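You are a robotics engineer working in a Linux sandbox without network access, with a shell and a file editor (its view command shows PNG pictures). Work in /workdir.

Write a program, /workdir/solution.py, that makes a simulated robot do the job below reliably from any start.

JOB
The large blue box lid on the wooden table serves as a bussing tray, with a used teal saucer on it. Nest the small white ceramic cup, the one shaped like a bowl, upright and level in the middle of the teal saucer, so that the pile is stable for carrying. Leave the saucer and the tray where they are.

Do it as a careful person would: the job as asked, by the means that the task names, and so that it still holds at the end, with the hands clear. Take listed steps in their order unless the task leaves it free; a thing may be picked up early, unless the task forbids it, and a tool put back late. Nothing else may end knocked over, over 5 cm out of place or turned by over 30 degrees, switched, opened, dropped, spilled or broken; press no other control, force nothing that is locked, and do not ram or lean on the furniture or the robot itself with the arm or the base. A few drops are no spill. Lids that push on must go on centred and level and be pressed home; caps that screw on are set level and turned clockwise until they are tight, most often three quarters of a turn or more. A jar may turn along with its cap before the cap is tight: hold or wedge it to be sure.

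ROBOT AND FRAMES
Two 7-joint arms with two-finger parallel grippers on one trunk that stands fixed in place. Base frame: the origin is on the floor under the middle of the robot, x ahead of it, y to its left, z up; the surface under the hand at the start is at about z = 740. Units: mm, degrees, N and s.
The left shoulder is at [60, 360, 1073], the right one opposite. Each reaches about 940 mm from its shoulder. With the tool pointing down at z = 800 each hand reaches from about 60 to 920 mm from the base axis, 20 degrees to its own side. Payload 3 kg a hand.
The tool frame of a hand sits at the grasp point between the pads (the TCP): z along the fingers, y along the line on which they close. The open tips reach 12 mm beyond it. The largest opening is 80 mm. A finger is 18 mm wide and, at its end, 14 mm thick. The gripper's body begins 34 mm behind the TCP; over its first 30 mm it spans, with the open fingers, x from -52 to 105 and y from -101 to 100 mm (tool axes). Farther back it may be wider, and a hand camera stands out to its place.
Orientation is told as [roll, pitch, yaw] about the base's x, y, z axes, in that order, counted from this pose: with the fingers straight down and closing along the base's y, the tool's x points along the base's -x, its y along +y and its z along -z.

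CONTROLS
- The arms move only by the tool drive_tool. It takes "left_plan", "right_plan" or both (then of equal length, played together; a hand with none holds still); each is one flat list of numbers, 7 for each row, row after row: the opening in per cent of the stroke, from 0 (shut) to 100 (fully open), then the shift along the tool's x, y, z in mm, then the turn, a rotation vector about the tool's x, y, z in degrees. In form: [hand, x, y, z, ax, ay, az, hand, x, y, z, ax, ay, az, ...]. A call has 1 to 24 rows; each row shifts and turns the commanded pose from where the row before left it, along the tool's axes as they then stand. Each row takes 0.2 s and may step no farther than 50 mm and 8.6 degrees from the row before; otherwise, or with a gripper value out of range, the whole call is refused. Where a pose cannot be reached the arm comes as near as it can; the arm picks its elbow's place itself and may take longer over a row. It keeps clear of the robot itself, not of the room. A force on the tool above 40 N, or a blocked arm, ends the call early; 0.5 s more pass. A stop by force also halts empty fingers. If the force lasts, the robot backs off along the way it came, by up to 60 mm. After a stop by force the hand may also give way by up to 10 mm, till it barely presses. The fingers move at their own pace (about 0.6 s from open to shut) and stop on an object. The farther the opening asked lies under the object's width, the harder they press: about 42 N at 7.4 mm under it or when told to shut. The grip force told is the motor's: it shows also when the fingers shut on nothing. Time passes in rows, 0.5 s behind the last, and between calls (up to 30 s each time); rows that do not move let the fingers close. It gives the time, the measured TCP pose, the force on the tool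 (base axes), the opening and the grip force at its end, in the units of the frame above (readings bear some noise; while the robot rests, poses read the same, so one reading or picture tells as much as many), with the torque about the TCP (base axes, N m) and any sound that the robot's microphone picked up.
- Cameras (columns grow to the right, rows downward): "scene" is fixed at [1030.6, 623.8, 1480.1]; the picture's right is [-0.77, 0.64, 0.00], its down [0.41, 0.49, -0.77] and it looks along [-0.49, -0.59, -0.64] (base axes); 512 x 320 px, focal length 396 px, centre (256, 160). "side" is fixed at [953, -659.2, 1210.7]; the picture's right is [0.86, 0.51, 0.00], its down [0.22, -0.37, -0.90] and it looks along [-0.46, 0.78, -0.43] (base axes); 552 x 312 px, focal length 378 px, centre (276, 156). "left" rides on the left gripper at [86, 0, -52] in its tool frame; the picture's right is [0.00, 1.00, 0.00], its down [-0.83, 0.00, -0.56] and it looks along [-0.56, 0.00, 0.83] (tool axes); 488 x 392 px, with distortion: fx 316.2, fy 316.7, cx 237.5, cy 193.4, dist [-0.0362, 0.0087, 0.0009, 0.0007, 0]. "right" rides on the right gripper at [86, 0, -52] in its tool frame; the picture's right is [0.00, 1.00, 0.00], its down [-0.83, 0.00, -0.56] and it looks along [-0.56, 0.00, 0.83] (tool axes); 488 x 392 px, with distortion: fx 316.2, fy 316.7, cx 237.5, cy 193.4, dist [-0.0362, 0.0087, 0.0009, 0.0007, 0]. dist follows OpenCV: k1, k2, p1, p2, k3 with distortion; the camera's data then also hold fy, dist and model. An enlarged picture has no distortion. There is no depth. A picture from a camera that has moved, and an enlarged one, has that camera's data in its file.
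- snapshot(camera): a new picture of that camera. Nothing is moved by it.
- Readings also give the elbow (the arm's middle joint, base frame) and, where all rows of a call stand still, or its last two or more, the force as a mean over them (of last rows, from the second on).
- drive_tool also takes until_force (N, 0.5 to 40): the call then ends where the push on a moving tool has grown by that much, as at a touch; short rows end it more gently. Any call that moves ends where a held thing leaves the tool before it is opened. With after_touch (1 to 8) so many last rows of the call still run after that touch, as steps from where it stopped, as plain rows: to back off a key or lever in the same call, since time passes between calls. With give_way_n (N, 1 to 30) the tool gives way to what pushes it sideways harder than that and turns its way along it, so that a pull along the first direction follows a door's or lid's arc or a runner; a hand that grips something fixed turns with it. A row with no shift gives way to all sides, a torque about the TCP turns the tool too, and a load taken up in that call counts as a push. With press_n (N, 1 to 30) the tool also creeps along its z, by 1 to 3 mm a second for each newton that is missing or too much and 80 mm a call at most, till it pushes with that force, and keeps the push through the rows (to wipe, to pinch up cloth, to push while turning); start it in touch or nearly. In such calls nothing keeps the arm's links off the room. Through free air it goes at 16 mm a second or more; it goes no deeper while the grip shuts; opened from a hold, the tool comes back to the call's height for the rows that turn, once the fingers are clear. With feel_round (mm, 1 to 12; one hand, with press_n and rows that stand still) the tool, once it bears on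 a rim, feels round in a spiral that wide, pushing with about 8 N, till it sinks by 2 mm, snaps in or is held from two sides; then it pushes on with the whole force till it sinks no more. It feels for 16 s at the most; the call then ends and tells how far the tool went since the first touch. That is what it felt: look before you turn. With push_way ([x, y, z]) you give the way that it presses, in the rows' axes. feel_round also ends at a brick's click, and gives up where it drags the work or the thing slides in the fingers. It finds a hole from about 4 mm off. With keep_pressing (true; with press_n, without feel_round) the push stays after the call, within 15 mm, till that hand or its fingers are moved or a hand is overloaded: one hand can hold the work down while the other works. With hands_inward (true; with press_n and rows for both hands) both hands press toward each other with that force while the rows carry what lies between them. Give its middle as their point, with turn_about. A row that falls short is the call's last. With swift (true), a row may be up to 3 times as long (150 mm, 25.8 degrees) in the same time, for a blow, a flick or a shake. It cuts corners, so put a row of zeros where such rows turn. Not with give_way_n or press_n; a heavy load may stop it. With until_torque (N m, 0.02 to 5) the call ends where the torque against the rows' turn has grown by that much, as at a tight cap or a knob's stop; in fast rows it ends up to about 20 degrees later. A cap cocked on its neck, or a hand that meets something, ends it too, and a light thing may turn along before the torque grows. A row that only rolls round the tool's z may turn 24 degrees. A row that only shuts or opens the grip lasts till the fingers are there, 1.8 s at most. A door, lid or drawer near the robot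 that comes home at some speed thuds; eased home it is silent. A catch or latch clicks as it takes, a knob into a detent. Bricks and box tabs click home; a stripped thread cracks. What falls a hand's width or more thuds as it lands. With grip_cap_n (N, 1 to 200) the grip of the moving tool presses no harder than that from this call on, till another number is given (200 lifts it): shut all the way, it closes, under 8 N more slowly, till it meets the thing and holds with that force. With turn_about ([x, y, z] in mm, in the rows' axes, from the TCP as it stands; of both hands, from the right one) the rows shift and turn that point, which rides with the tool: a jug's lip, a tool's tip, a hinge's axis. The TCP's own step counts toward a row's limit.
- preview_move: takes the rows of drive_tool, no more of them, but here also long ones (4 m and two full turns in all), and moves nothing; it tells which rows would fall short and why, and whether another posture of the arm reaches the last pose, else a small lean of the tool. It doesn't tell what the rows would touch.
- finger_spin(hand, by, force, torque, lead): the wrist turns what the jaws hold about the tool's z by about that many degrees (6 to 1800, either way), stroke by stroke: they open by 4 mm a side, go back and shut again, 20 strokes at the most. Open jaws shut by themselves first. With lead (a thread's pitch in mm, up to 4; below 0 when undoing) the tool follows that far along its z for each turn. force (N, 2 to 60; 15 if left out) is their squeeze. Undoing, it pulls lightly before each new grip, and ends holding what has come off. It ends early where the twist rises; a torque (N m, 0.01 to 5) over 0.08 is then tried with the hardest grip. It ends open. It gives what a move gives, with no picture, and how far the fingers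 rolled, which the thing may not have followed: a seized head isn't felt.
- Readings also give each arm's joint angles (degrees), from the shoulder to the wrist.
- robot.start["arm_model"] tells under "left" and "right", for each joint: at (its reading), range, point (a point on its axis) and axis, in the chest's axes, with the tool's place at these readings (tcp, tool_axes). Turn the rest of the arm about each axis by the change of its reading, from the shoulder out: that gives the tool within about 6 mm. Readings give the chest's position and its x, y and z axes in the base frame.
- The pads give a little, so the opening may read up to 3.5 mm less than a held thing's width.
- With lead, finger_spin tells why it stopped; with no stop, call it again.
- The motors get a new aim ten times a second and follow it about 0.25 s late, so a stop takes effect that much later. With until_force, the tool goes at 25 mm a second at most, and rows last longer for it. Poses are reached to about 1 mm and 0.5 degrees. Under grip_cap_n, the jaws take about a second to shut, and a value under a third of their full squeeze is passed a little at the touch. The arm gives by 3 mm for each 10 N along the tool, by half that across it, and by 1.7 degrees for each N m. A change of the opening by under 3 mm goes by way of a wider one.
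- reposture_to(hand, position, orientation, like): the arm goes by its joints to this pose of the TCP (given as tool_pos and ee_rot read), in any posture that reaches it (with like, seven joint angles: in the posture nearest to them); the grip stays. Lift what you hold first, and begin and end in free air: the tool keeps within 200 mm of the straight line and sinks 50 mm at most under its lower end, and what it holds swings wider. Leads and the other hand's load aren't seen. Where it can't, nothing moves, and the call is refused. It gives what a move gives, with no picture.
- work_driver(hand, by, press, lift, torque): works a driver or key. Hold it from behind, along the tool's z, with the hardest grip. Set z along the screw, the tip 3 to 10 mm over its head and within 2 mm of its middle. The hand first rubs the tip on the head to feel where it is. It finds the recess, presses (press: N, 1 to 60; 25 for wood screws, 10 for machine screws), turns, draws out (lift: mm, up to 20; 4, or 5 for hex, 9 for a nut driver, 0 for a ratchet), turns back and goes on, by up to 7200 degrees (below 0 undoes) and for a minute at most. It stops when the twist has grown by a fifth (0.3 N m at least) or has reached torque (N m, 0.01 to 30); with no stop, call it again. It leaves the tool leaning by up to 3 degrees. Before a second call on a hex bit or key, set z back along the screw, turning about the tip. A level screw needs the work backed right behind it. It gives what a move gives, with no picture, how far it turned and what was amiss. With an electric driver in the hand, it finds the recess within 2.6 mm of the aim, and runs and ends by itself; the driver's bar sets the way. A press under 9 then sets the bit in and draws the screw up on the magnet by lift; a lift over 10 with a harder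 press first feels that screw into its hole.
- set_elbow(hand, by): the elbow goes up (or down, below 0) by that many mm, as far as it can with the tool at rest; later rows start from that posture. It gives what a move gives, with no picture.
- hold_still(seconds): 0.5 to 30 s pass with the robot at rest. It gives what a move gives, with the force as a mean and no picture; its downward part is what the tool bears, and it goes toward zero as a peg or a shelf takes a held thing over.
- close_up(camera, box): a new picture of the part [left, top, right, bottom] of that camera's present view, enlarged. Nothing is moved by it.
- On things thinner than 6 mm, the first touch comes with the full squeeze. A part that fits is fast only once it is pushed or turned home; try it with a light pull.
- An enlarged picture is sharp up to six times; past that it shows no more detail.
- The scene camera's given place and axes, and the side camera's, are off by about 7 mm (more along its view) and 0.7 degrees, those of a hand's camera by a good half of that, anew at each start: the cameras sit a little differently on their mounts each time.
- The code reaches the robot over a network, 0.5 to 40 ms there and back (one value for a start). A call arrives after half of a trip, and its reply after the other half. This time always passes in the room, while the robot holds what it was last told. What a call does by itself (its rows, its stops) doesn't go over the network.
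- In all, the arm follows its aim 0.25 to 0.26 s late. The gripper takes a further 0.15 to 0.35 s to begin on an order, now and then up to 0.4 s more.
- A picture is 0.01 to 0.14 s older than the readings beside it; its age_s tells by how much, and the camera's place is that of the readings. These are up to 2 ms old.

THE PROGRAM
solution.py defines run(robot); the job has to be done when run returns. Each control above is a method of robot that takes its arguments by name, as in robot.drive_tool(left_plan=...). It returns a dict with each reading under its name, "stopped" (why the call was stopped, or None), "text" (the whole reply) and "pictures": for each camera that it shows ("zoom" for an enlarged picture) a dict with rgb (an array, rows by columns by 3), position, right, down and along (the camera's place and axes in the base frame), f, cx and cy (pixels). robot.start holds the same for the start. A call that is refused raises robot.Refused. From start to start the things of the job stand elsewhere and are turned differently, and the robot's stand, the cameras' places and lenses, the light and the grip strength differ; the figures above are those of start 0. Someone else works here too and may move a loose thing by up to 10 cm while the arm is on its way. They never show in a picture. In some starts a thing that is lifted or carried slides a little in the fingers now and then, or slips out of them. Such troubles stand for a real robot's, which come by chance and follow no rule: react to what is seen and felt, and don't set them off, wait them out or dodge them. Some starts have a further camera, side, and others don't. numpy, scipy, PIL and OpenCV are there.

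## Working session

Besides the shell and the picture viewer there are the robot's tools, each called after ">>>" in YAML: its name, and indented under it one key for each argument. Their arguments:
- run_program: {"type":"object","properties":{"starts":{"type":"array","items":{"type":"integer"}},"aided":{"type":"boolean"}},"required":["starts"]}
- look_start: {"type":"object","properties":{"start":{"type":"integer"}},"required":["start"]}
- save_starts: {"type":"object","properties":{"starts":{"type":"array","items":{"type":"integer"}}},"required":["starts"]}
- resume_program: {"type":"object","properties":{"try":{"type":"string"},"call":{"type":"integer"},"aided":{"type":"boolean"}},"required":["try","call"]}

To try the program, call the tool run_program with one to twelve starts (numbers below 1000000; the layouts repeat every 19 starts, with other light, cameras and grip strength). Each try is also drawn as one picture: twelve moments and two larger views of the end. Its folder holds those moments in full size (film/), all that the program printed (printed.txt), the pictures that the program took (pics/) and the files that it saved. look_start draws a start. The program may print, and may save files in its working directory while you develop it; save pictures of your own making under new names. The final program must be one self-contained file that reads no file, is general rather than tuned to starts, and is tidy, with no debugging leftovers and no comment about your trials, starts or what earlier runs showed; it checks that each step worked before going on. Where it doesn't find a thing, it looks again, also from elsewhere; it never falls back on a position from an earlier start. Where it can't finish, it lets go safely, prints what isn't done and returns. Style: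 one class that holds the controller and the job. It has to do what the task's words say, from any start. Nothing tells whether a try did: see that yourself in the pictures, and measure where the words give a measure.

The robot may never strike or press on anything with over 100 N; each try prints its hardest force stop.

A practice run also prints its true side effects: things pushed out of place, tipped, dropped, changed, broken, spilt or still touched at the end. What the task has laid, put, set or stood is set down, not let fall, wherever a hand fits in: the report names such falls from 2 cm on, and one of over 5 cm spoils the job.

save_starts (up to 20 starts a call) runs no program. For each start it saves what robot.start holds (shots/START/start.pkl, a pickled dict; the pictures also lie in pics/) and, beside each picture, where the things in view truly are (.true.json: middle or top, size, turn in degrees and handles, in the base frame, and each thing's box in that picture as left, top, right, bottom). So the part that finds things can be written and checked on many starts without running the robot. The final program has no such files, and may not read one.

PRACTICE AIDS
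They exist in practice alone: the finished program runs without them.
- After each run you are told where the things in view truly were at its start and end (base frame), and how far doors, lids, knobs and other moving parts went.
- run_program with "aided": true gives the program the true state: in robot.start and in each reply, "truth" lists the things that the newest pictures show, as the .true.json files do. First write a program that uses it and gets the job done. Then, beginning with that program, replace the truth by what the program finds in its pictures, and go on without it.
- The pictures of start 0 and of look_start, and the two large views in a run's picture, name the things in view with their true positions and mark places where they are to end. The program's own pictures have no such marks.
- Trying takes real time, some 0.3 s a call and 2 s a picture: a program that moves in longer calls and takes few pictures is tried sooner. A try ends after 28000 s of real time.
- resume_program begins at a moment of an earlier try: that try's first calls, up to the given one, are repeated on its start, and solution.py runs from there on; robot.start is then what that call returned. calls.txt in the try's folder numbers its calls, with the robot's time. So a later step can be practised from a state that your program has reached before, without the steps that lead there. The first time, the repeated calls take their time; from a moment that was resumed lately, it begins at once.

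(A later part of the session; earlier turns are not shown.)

View /tmp/m0.png

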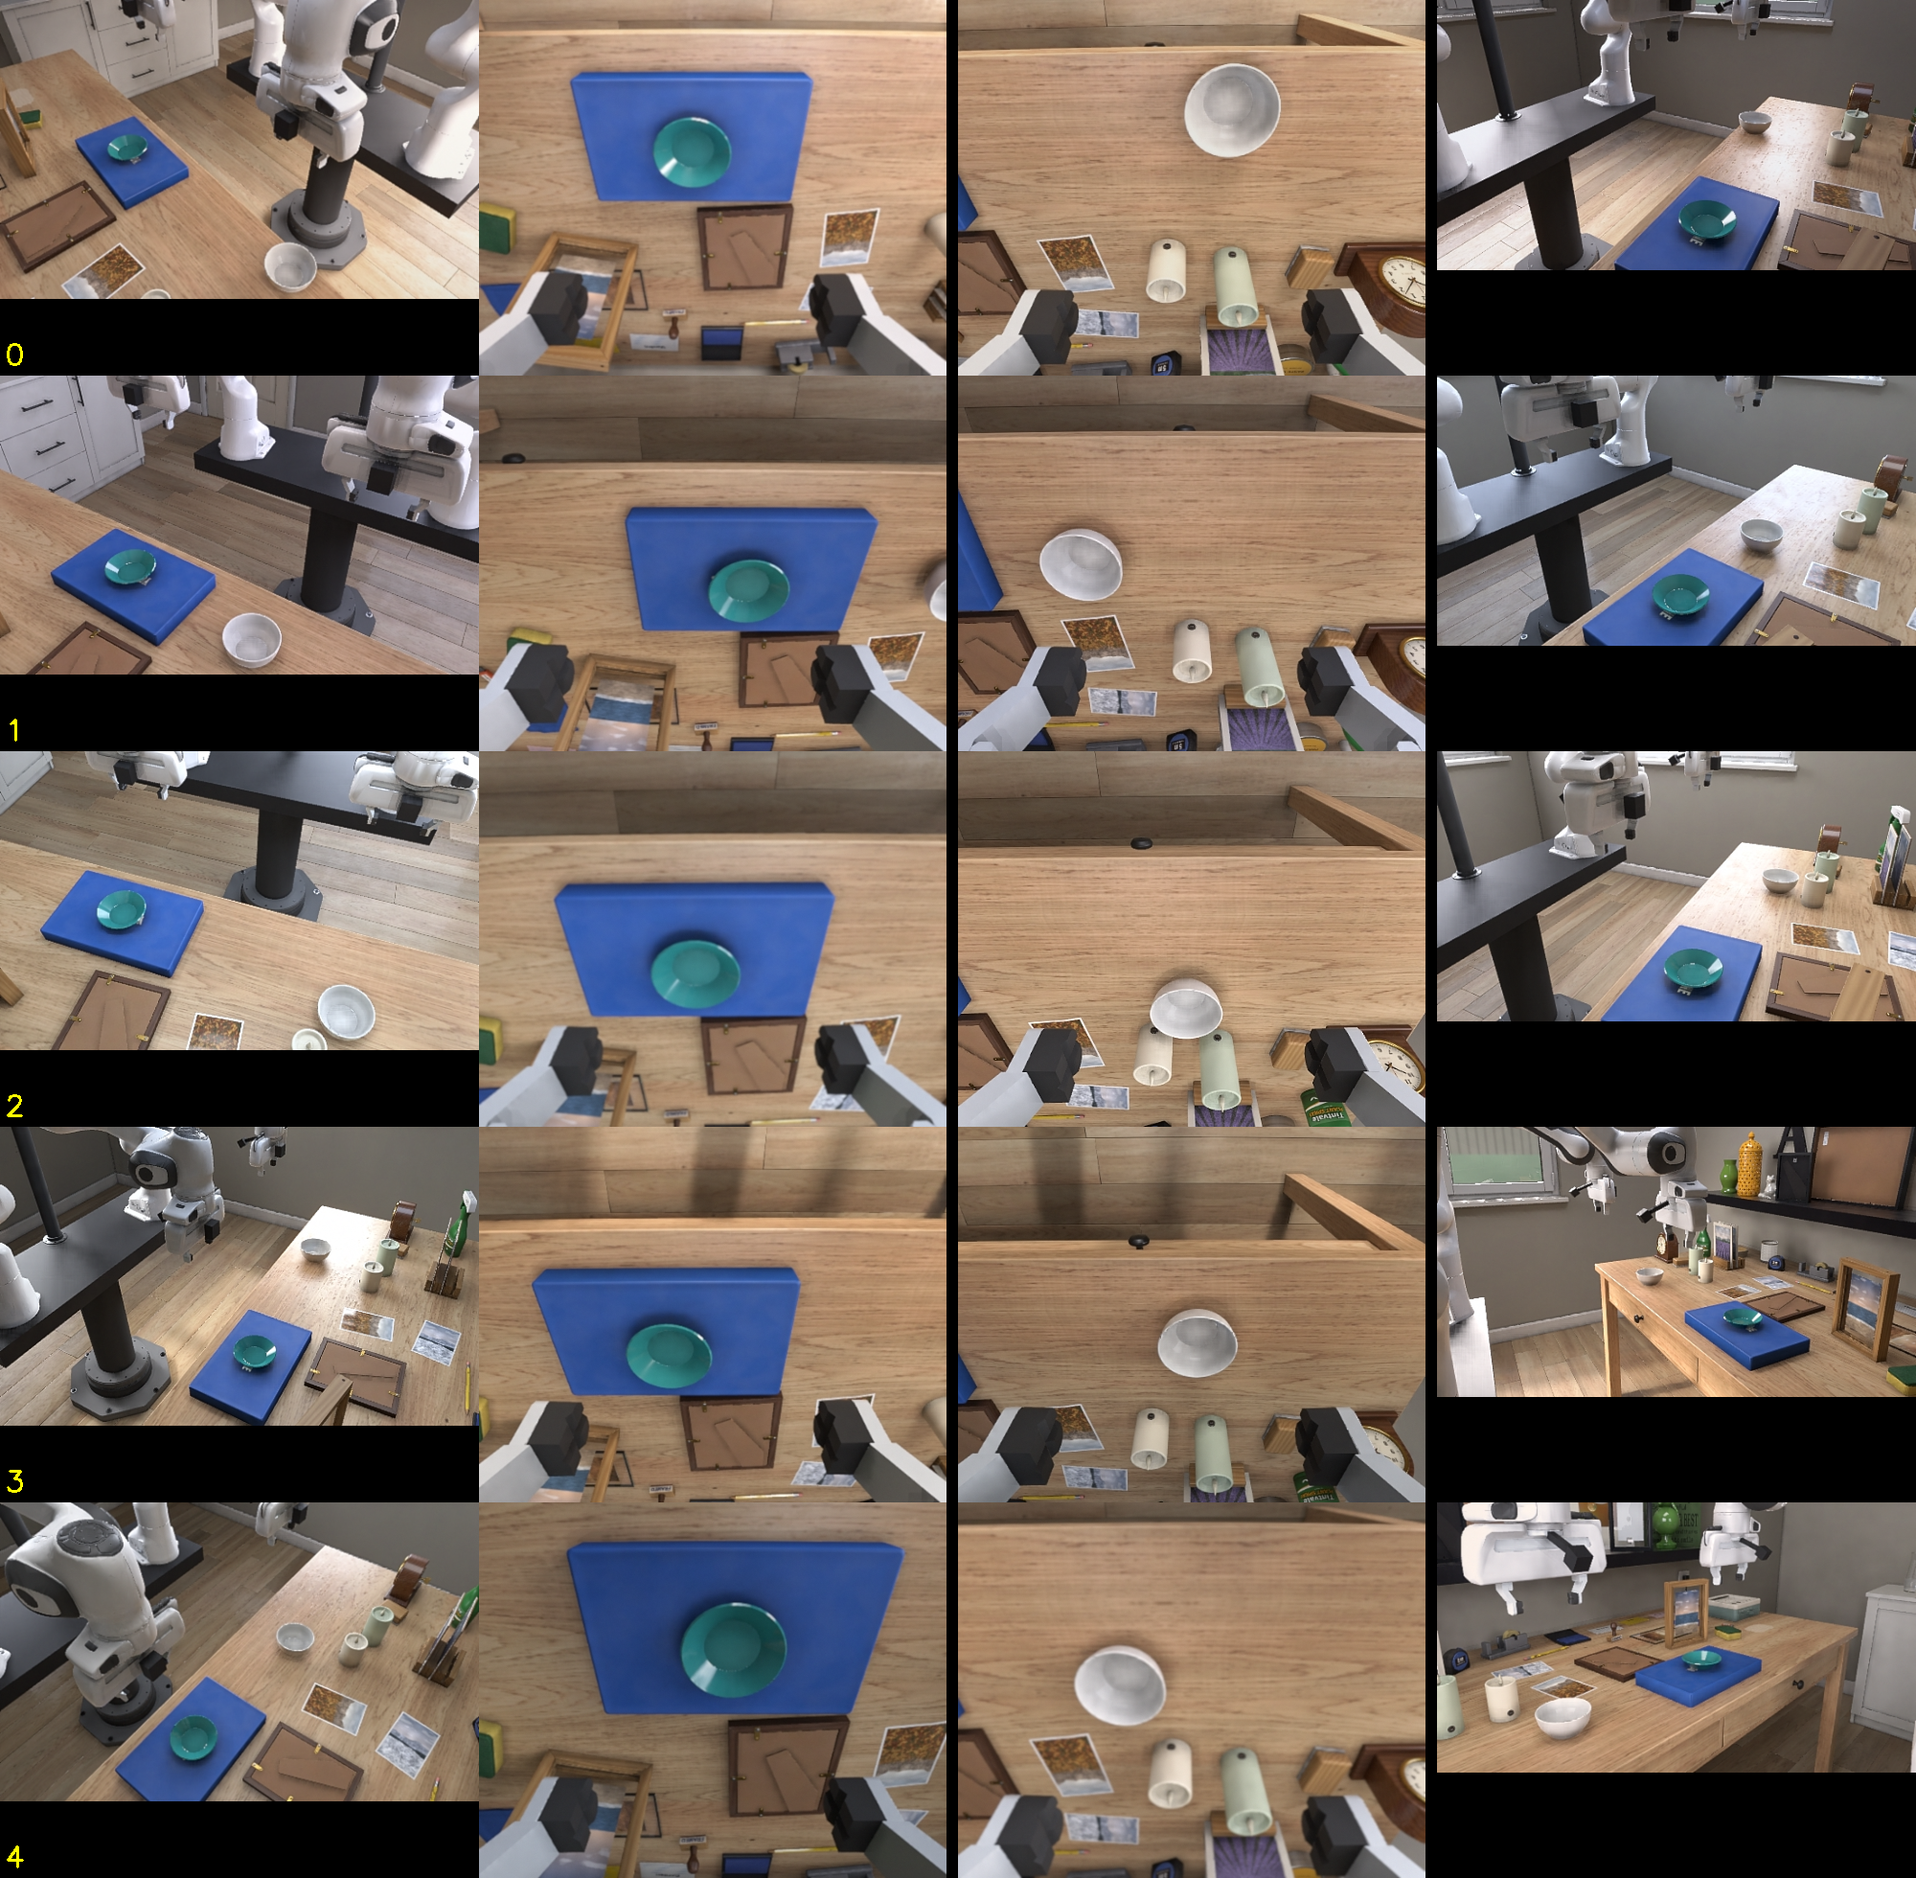

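View /tmp/m1.png

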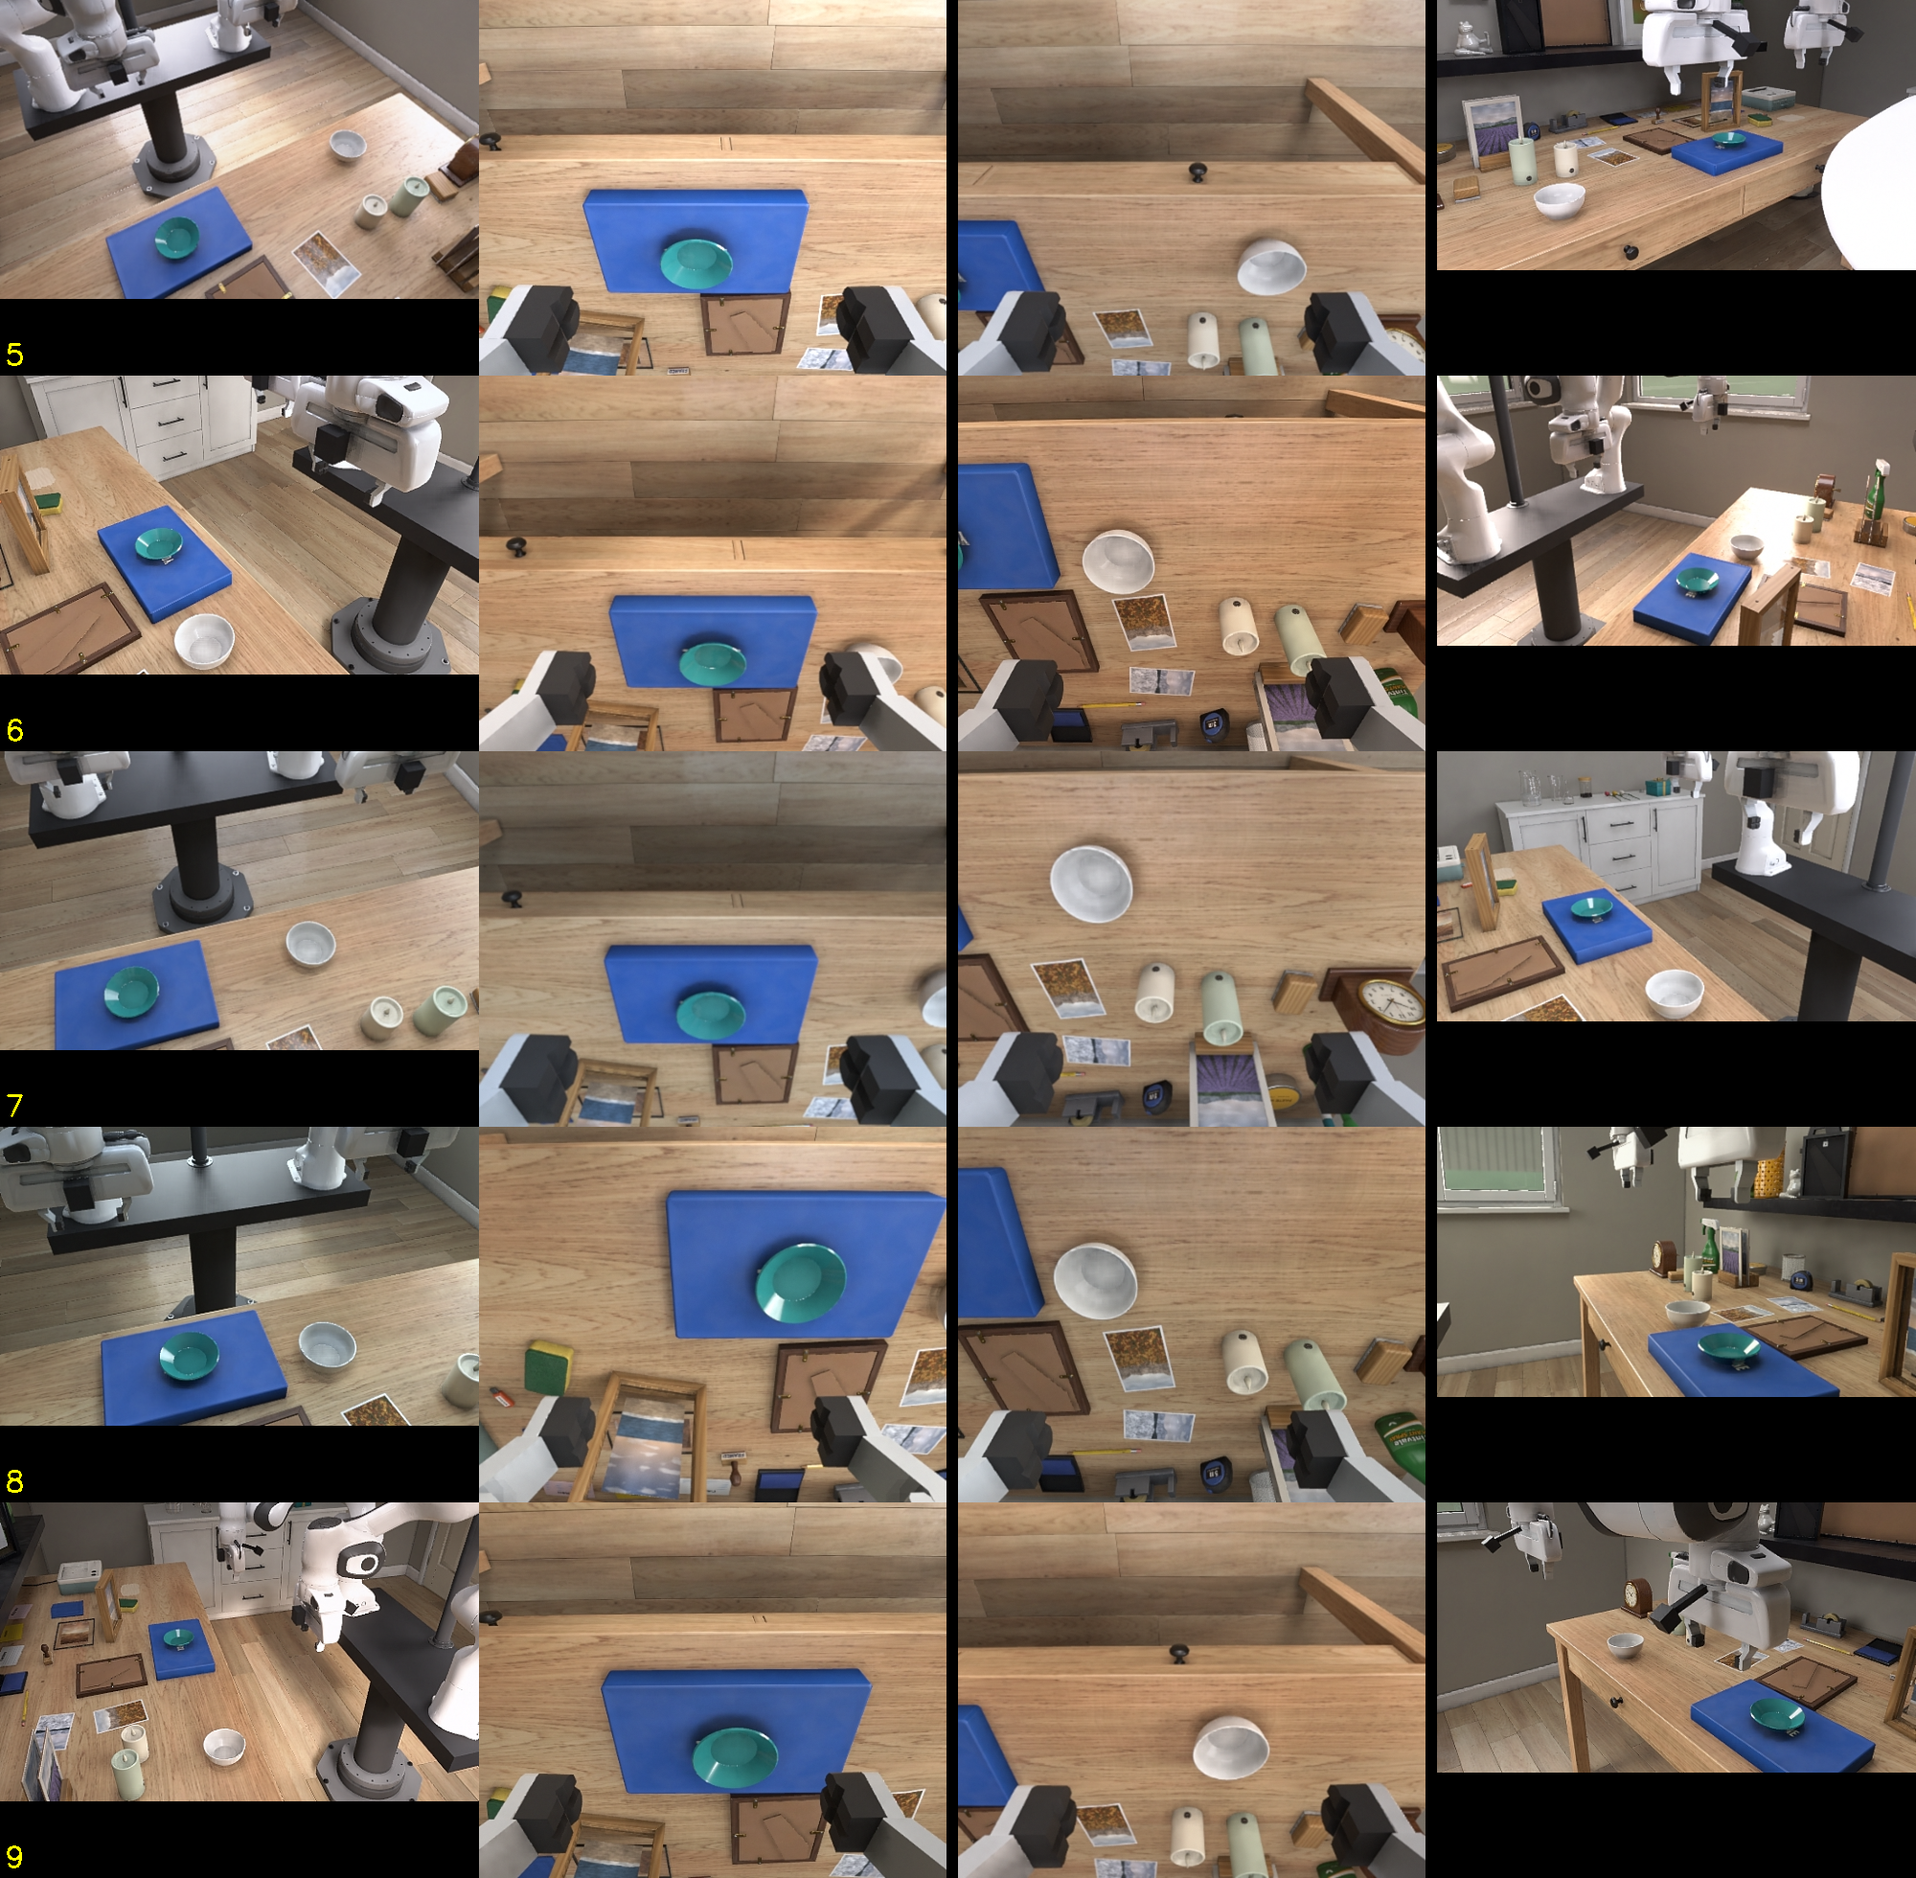

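View /tmp/m2.png

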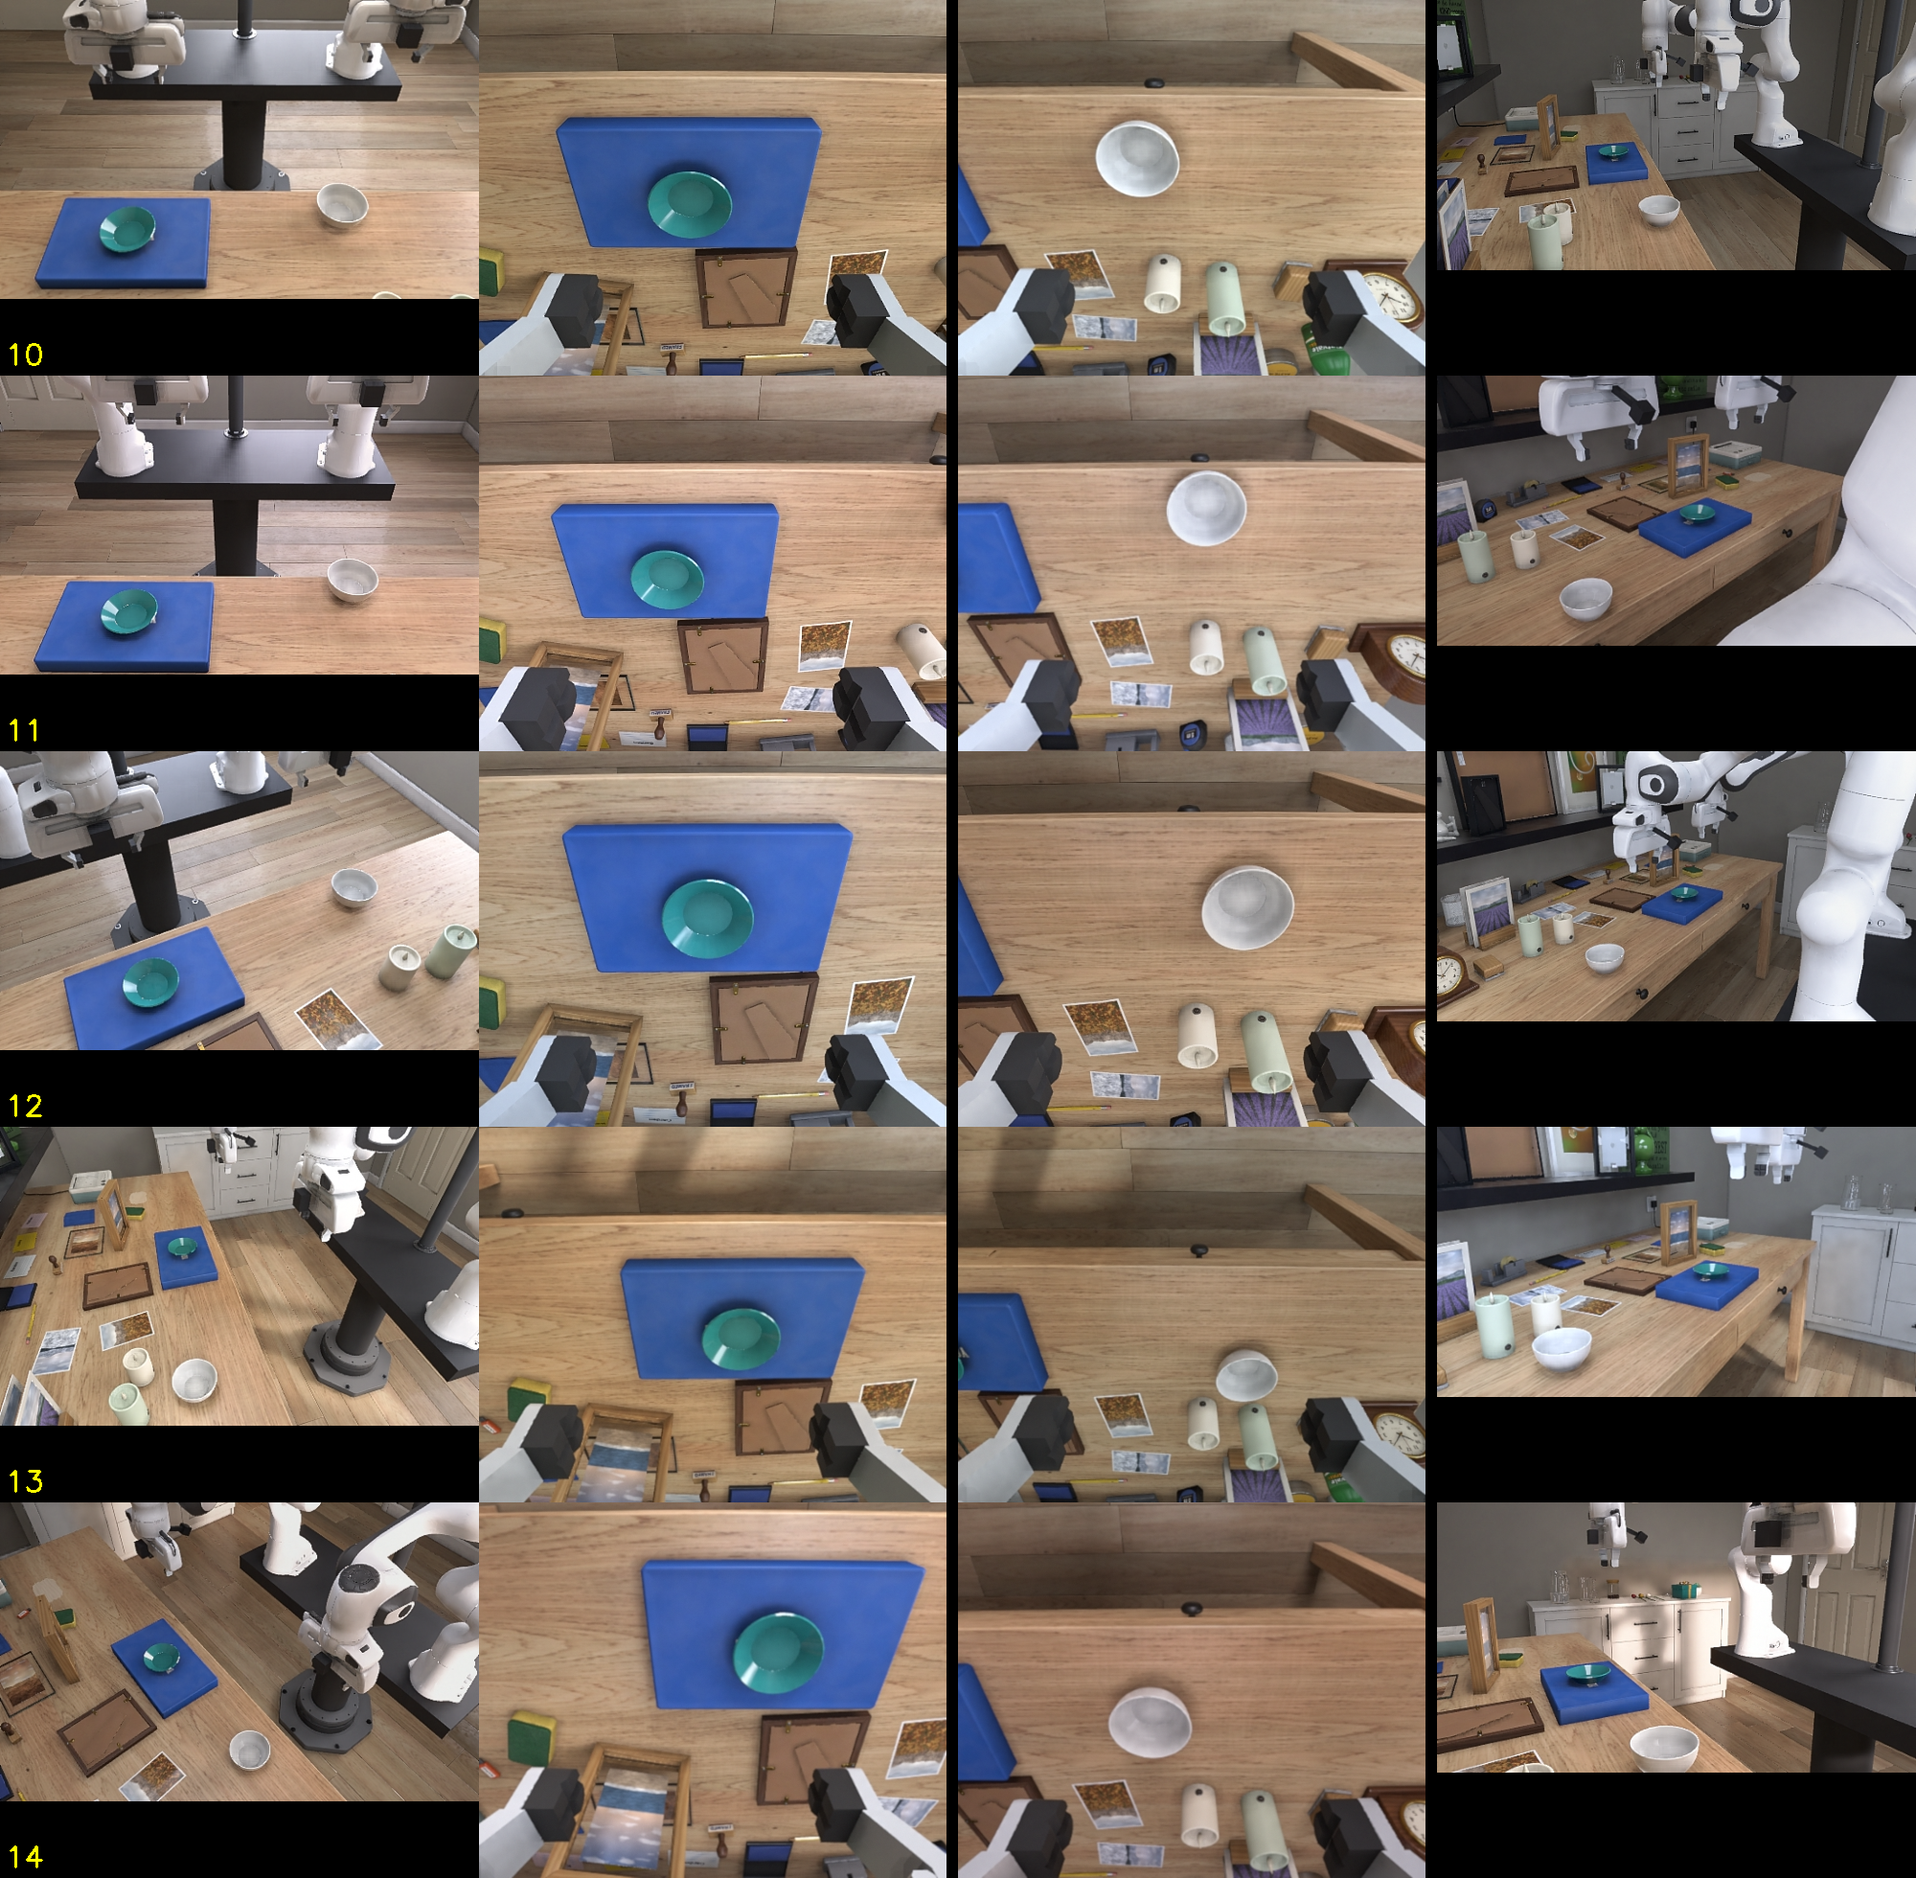

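View /tmp/m3.png

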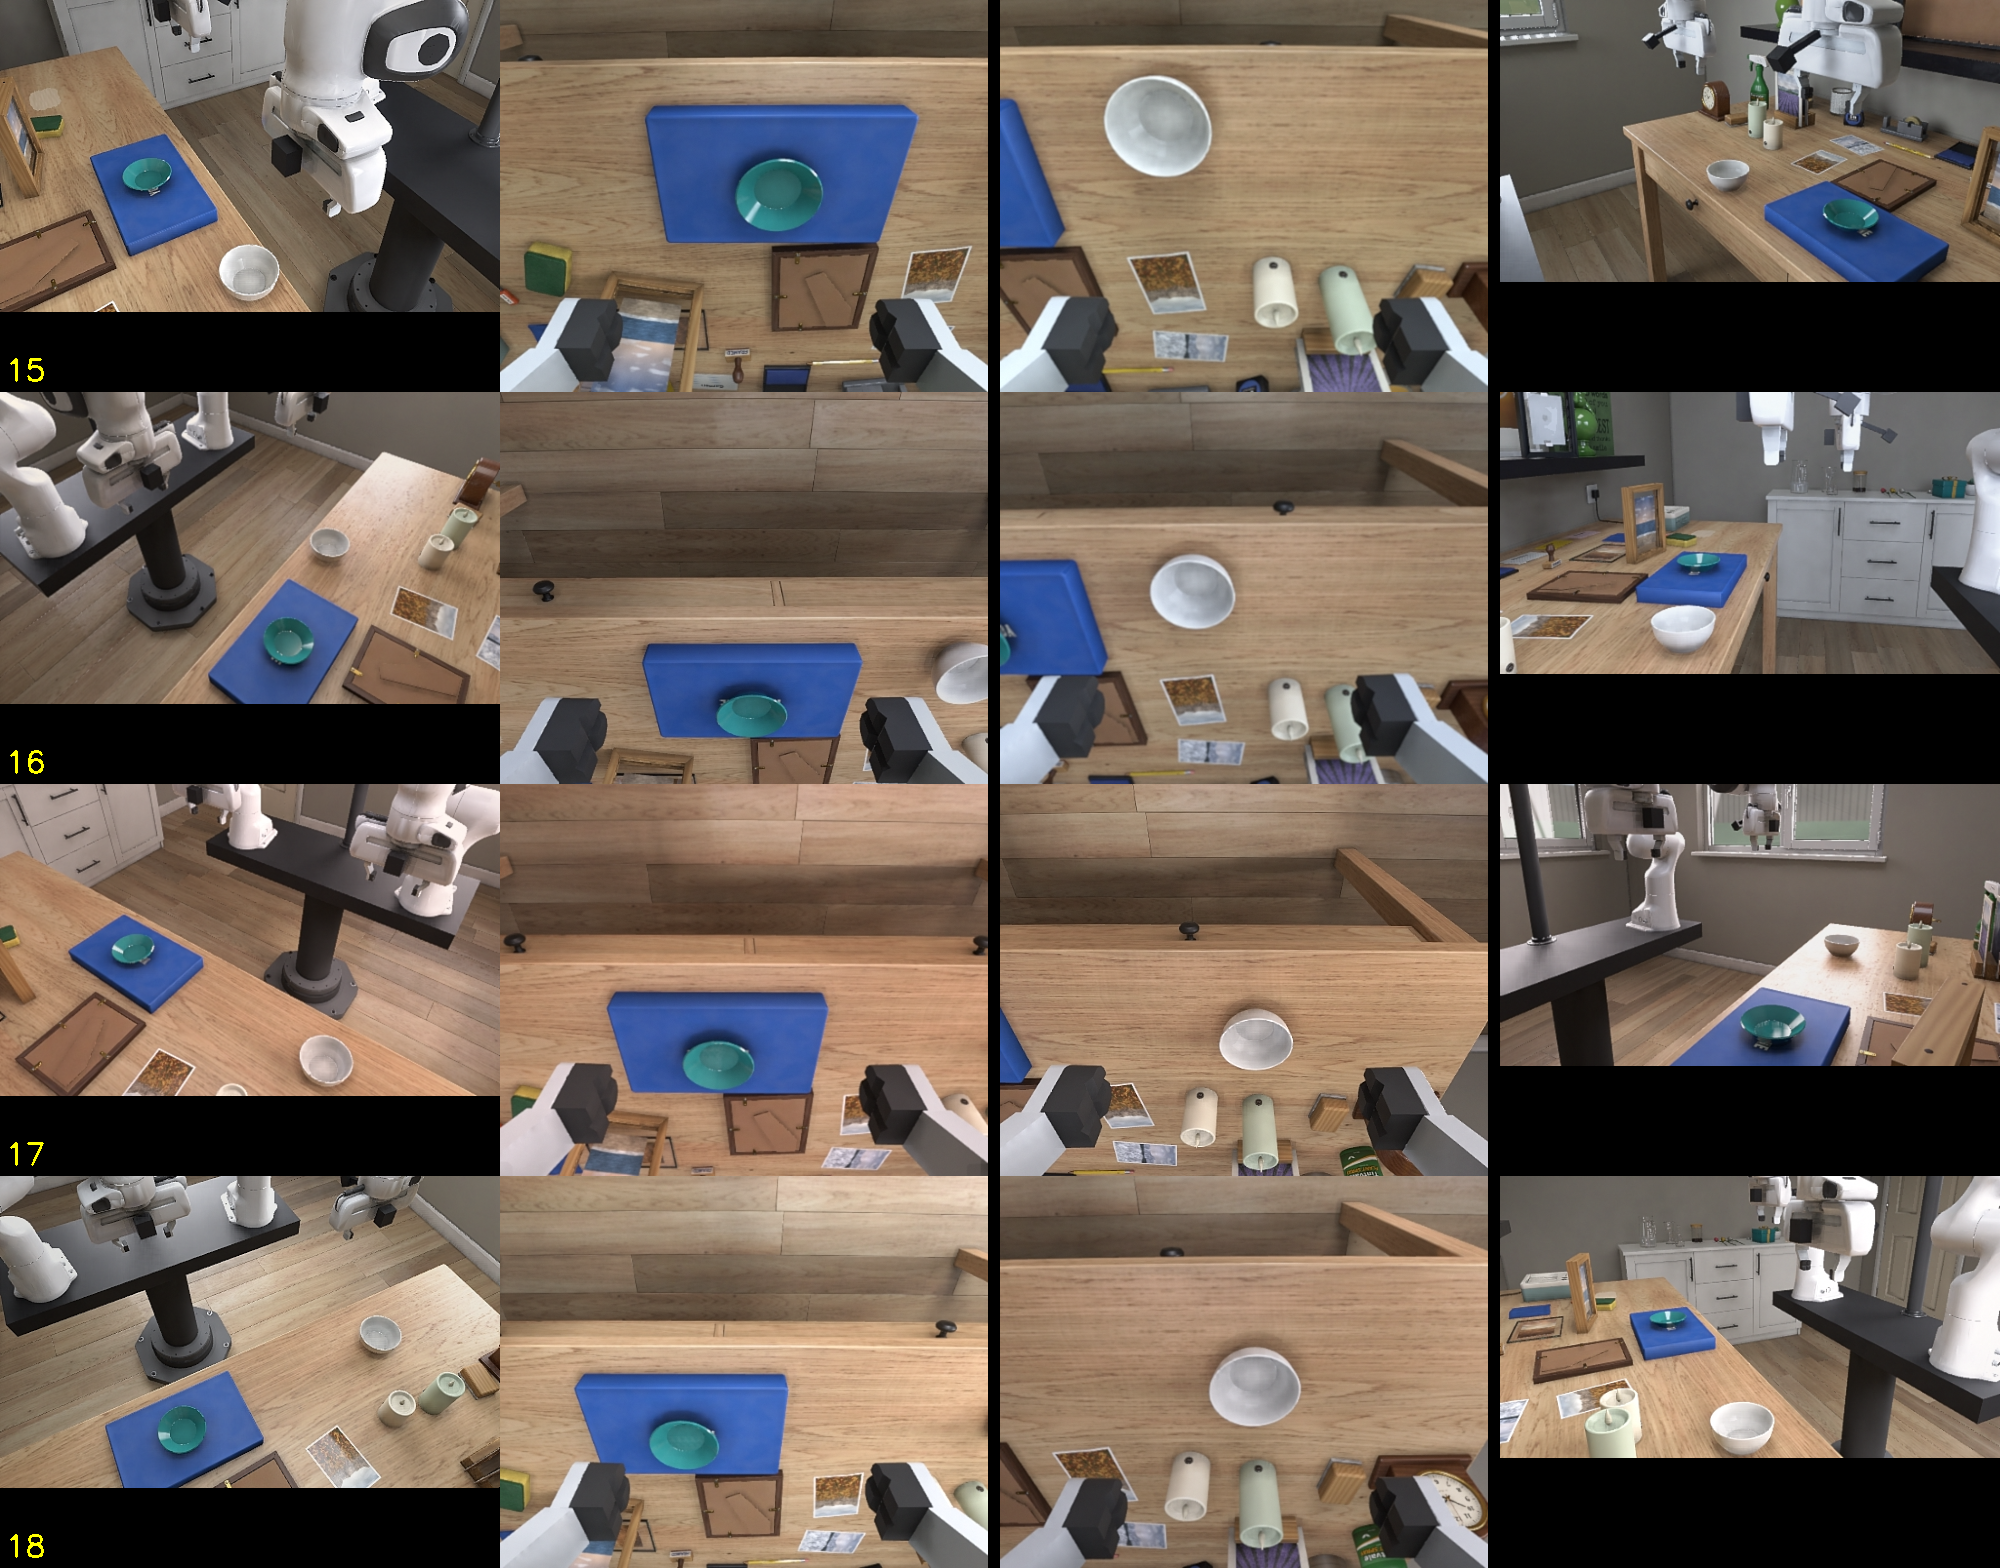

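```bash
cd /workdir; cat > solution.py <<'E'
import numpy as np, pickle, os
from PIL import Image
def run(robot):
    print(os.getcwd())
    s=robot.start
    print(s.keys())
    print(s.get('truth'))
    def box(cam,p,h):
        c=s['pictures'][cam]; d=np.array(p)-c['position']
        z=d@c['along']; u=c['cx']+c['f']*(d@c['right'])/z; v=c['cy']+c['f']*(d@c['down'])/z
        k=h*c['f']/z
        return [int(u-k),int(v-k*.7),int(u+k),int(v+k*.7)]
    r=robot.close_up(camera='side',box=box('side',[730,76,765],75))
    print(r['text'], r.keys(), {k:{a:(b if a!='rgb' else b.shape) for a,b in v.items()} for k,v in r['pictures'].items()})
    r=robot.close_up(camera='side',box=box('side',[800,-250,789],100))
    r=robot.close_up(camera='left',box=box('left',[730,76,775],90))
    print(r['text'], r.keys(), {k:{a:(b if a!='rgb' else b.shape) for a,b in v.items()} for k,v in r['pictures'].items()})
    r=robot.close_up(camera='right',box=box('right',[800,-250,789],90))
    r=robot.preview_move(left_plan=[100,-230,-380,250,0,0,0])
    print(r)
    r=robot.preview_move(left_plan=[100,-100,-100,200,0,0,0])
    print(r)
    r=robot.drive_tool(left_plan=[100,-20,0,10,0,0,0]*3)
    print({k:v for k,v in r.items() if k!='pictures'}, list(r['pictures']))
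    r=robot.snapshot(camera='left')
    print({k:v for k,v in r.items() if k!='pictures'}, list(r['pictures']))
    r=robot.hold_still(seconds=0.5)
    print({k:v for k,v in r.items() if k!='pictures'}, list(r['pictures']))
E
```

```text
(no output)
```

>>> run_program:
  starts: [16]
  aided: true

```text
start 16: the program ran to its end; ended at 3 s after 9 calls; force stops 0; side effects: none; picture: runs/002_start16/film.png
truly, at the start (base frame, mm): dip dish middle [730.0, 76.0, 765.0], turned 100.0 degrees; trinket dish middle [800.0, -250.0, 789.0], turned -90.0 degrees
truly, at the end (base frame, mm): dip dish middle [730.0, 76.0, 765.0], turned 100.0 degrees; trinket dish middle [800.0, -250.0, 789.0], turned -90.0 degrees; cream candle key middle [949.0, 220.0, 760.0], slid to -0.0 (shut 0.0, open 2.0); flameless candle middle [980.0, 220.0, 791.0], turned -90.0 degrees
truly, parts that move: cream candle key slides from 0 (shut) to 2 (open) mm: -0 at the start, -0 to -0 on the way, -0 at the end
949.0, 220.0, 760.0], 'handles': [[948.0, 220.0, 760.0]], 'moves': 'slides', 'axis': [1.0, 0.0, 0.0], 'now': -0.0, 'shut_open': [0.0, 2.0]}, {'name': 'flameless candle', 'centre': [980.0, 220.0, 791.0], 'size': [62.0, 62.0, 102.0], 'yaw': -90.0, 'tilt': 0, 'foot_top_z': [740.0, 842.0]}]} ['left']
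{'stopped': None, 'text': 't: 2.6\nleft_tool_pos: [629.2, 130.9, 1038.8]\nleft_ee_rot: [0.0, 0.0, 0.0]\nleft_ft_force: [0.1, 0.1, -0.3]\nleft_mean force: [-0.07, -0.11, 0.12]\nleft_wrist_torque: [0.0, 0.0, 0.0]\nleft_width: 79.9\nleft_grip_force: 0.0\nleft_joint angles: [17.4, 12.9, 4.9, 106.6, -1.3, 60.6, 22.7]\nleft_elbow: [202.3, 306.6, 1366.0]\nright_tool_pos: [443.2, -273.0, 1041.0]\nright_ee_rot: [0.0, 0.0, 0.0]\nright_ft_force: [-0.1, -0.3, 0.0]\nright_mean force: [-0.17, -0.25, 0.17]\nright_wrist_torque: [0.01, 0.0, 0.0]\nright_width: 79.9\nright_grip_force: 0.1\nright_joint angles: [6.8, -25.3, 5.8, 149.1, 3.0, 56.1, 10.4]\nright_elbow: [-2.5, -360.3, 1395.5]\nchest position: [0.1, -0.3, 1073.0]\nchest axes: [[1.0, 0.0, 0.0], [0.0, 1.0, 0.0], [0.0, 0.0, 1.0]]', 't': 2.6, 'left_tool_pos': [629.2, 130.9, 1038.8], 'left_ee_rot': [0.0, 0.0, 0.0], 'left_ft_force': [0.1, 0.1, -0.3], 'left_mean force': [-0.07, -0.11, 0.12], 'left_wrist_torque': [0.0, 0.0, 0.0], 'left_width': 79.9, 'left_grip_force': 0.0, 'left_joint angles': [17.4, 12.9, 4.9, 106.6, -1.3, 60.6, 22.7], 'left_elbow': [202.3, 306.6, 1366.0], 'right_tool_pos': [443.2, -273.0, 1041.0], 'right_ee_rot': [0.0, 0.0, 0.0], 'right_ft_force': [-0.1, -0.3, 0.0], 'right_mean force': [-0.17, -0.25, 0.17], 'right_wrist_torque': [0.01, 0.0, 0.0], 'right_width': 79.9, 'right_grip_force': 0.1, 'right_joint angles': [6.8, -25.3, 5.8, 149.1, 3.0, 56.1, 10.4], 'right_elbow': [-2.5, -360.3, 1395.5], 'chest position': [0.1, -0.3, 1073.0], 'chest axes': [[1.0, 0.0, 0.0], [0.0, 1.0, 0.0], [0.0, 0.0, 1.0]], 'truth': [{'name': 'dip dish', 'centre': [730.0, 76.0, 765.0], 'size': [110.0, 107.0, 50.0], 'yaw': 100.0, 'tilt': 0, 'foot_top_z': [740.0, 790.0]}, {'name': 'trinket dish', 'centre': [800.0, -250.0, 789.0], 'size': [110.0, 107.0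, 27.0], 'yaw': -90.0, 'tilt': 0, 'foot_top_z': [775.0, 802.0]}, {'name': 'cream candle key', 'centre': [949.0, 220.0, 760.0], 'handles': [[948.0, 220.0, 760.0]], 'moves': 'slides', 'axis': [1.0, 0.0, 0.0], 'now': -0.0, 'shut_open': [0.0, 2.0]}, {'name': 'flameless candle', 'centre': [980.0, 220.0, 791.0], 'size': [62.0, 62.0, 102.0], 'yaw': -90.0, 'tilt': 0, 'foot_top_z': [740.0, 842.0]}]} []
```

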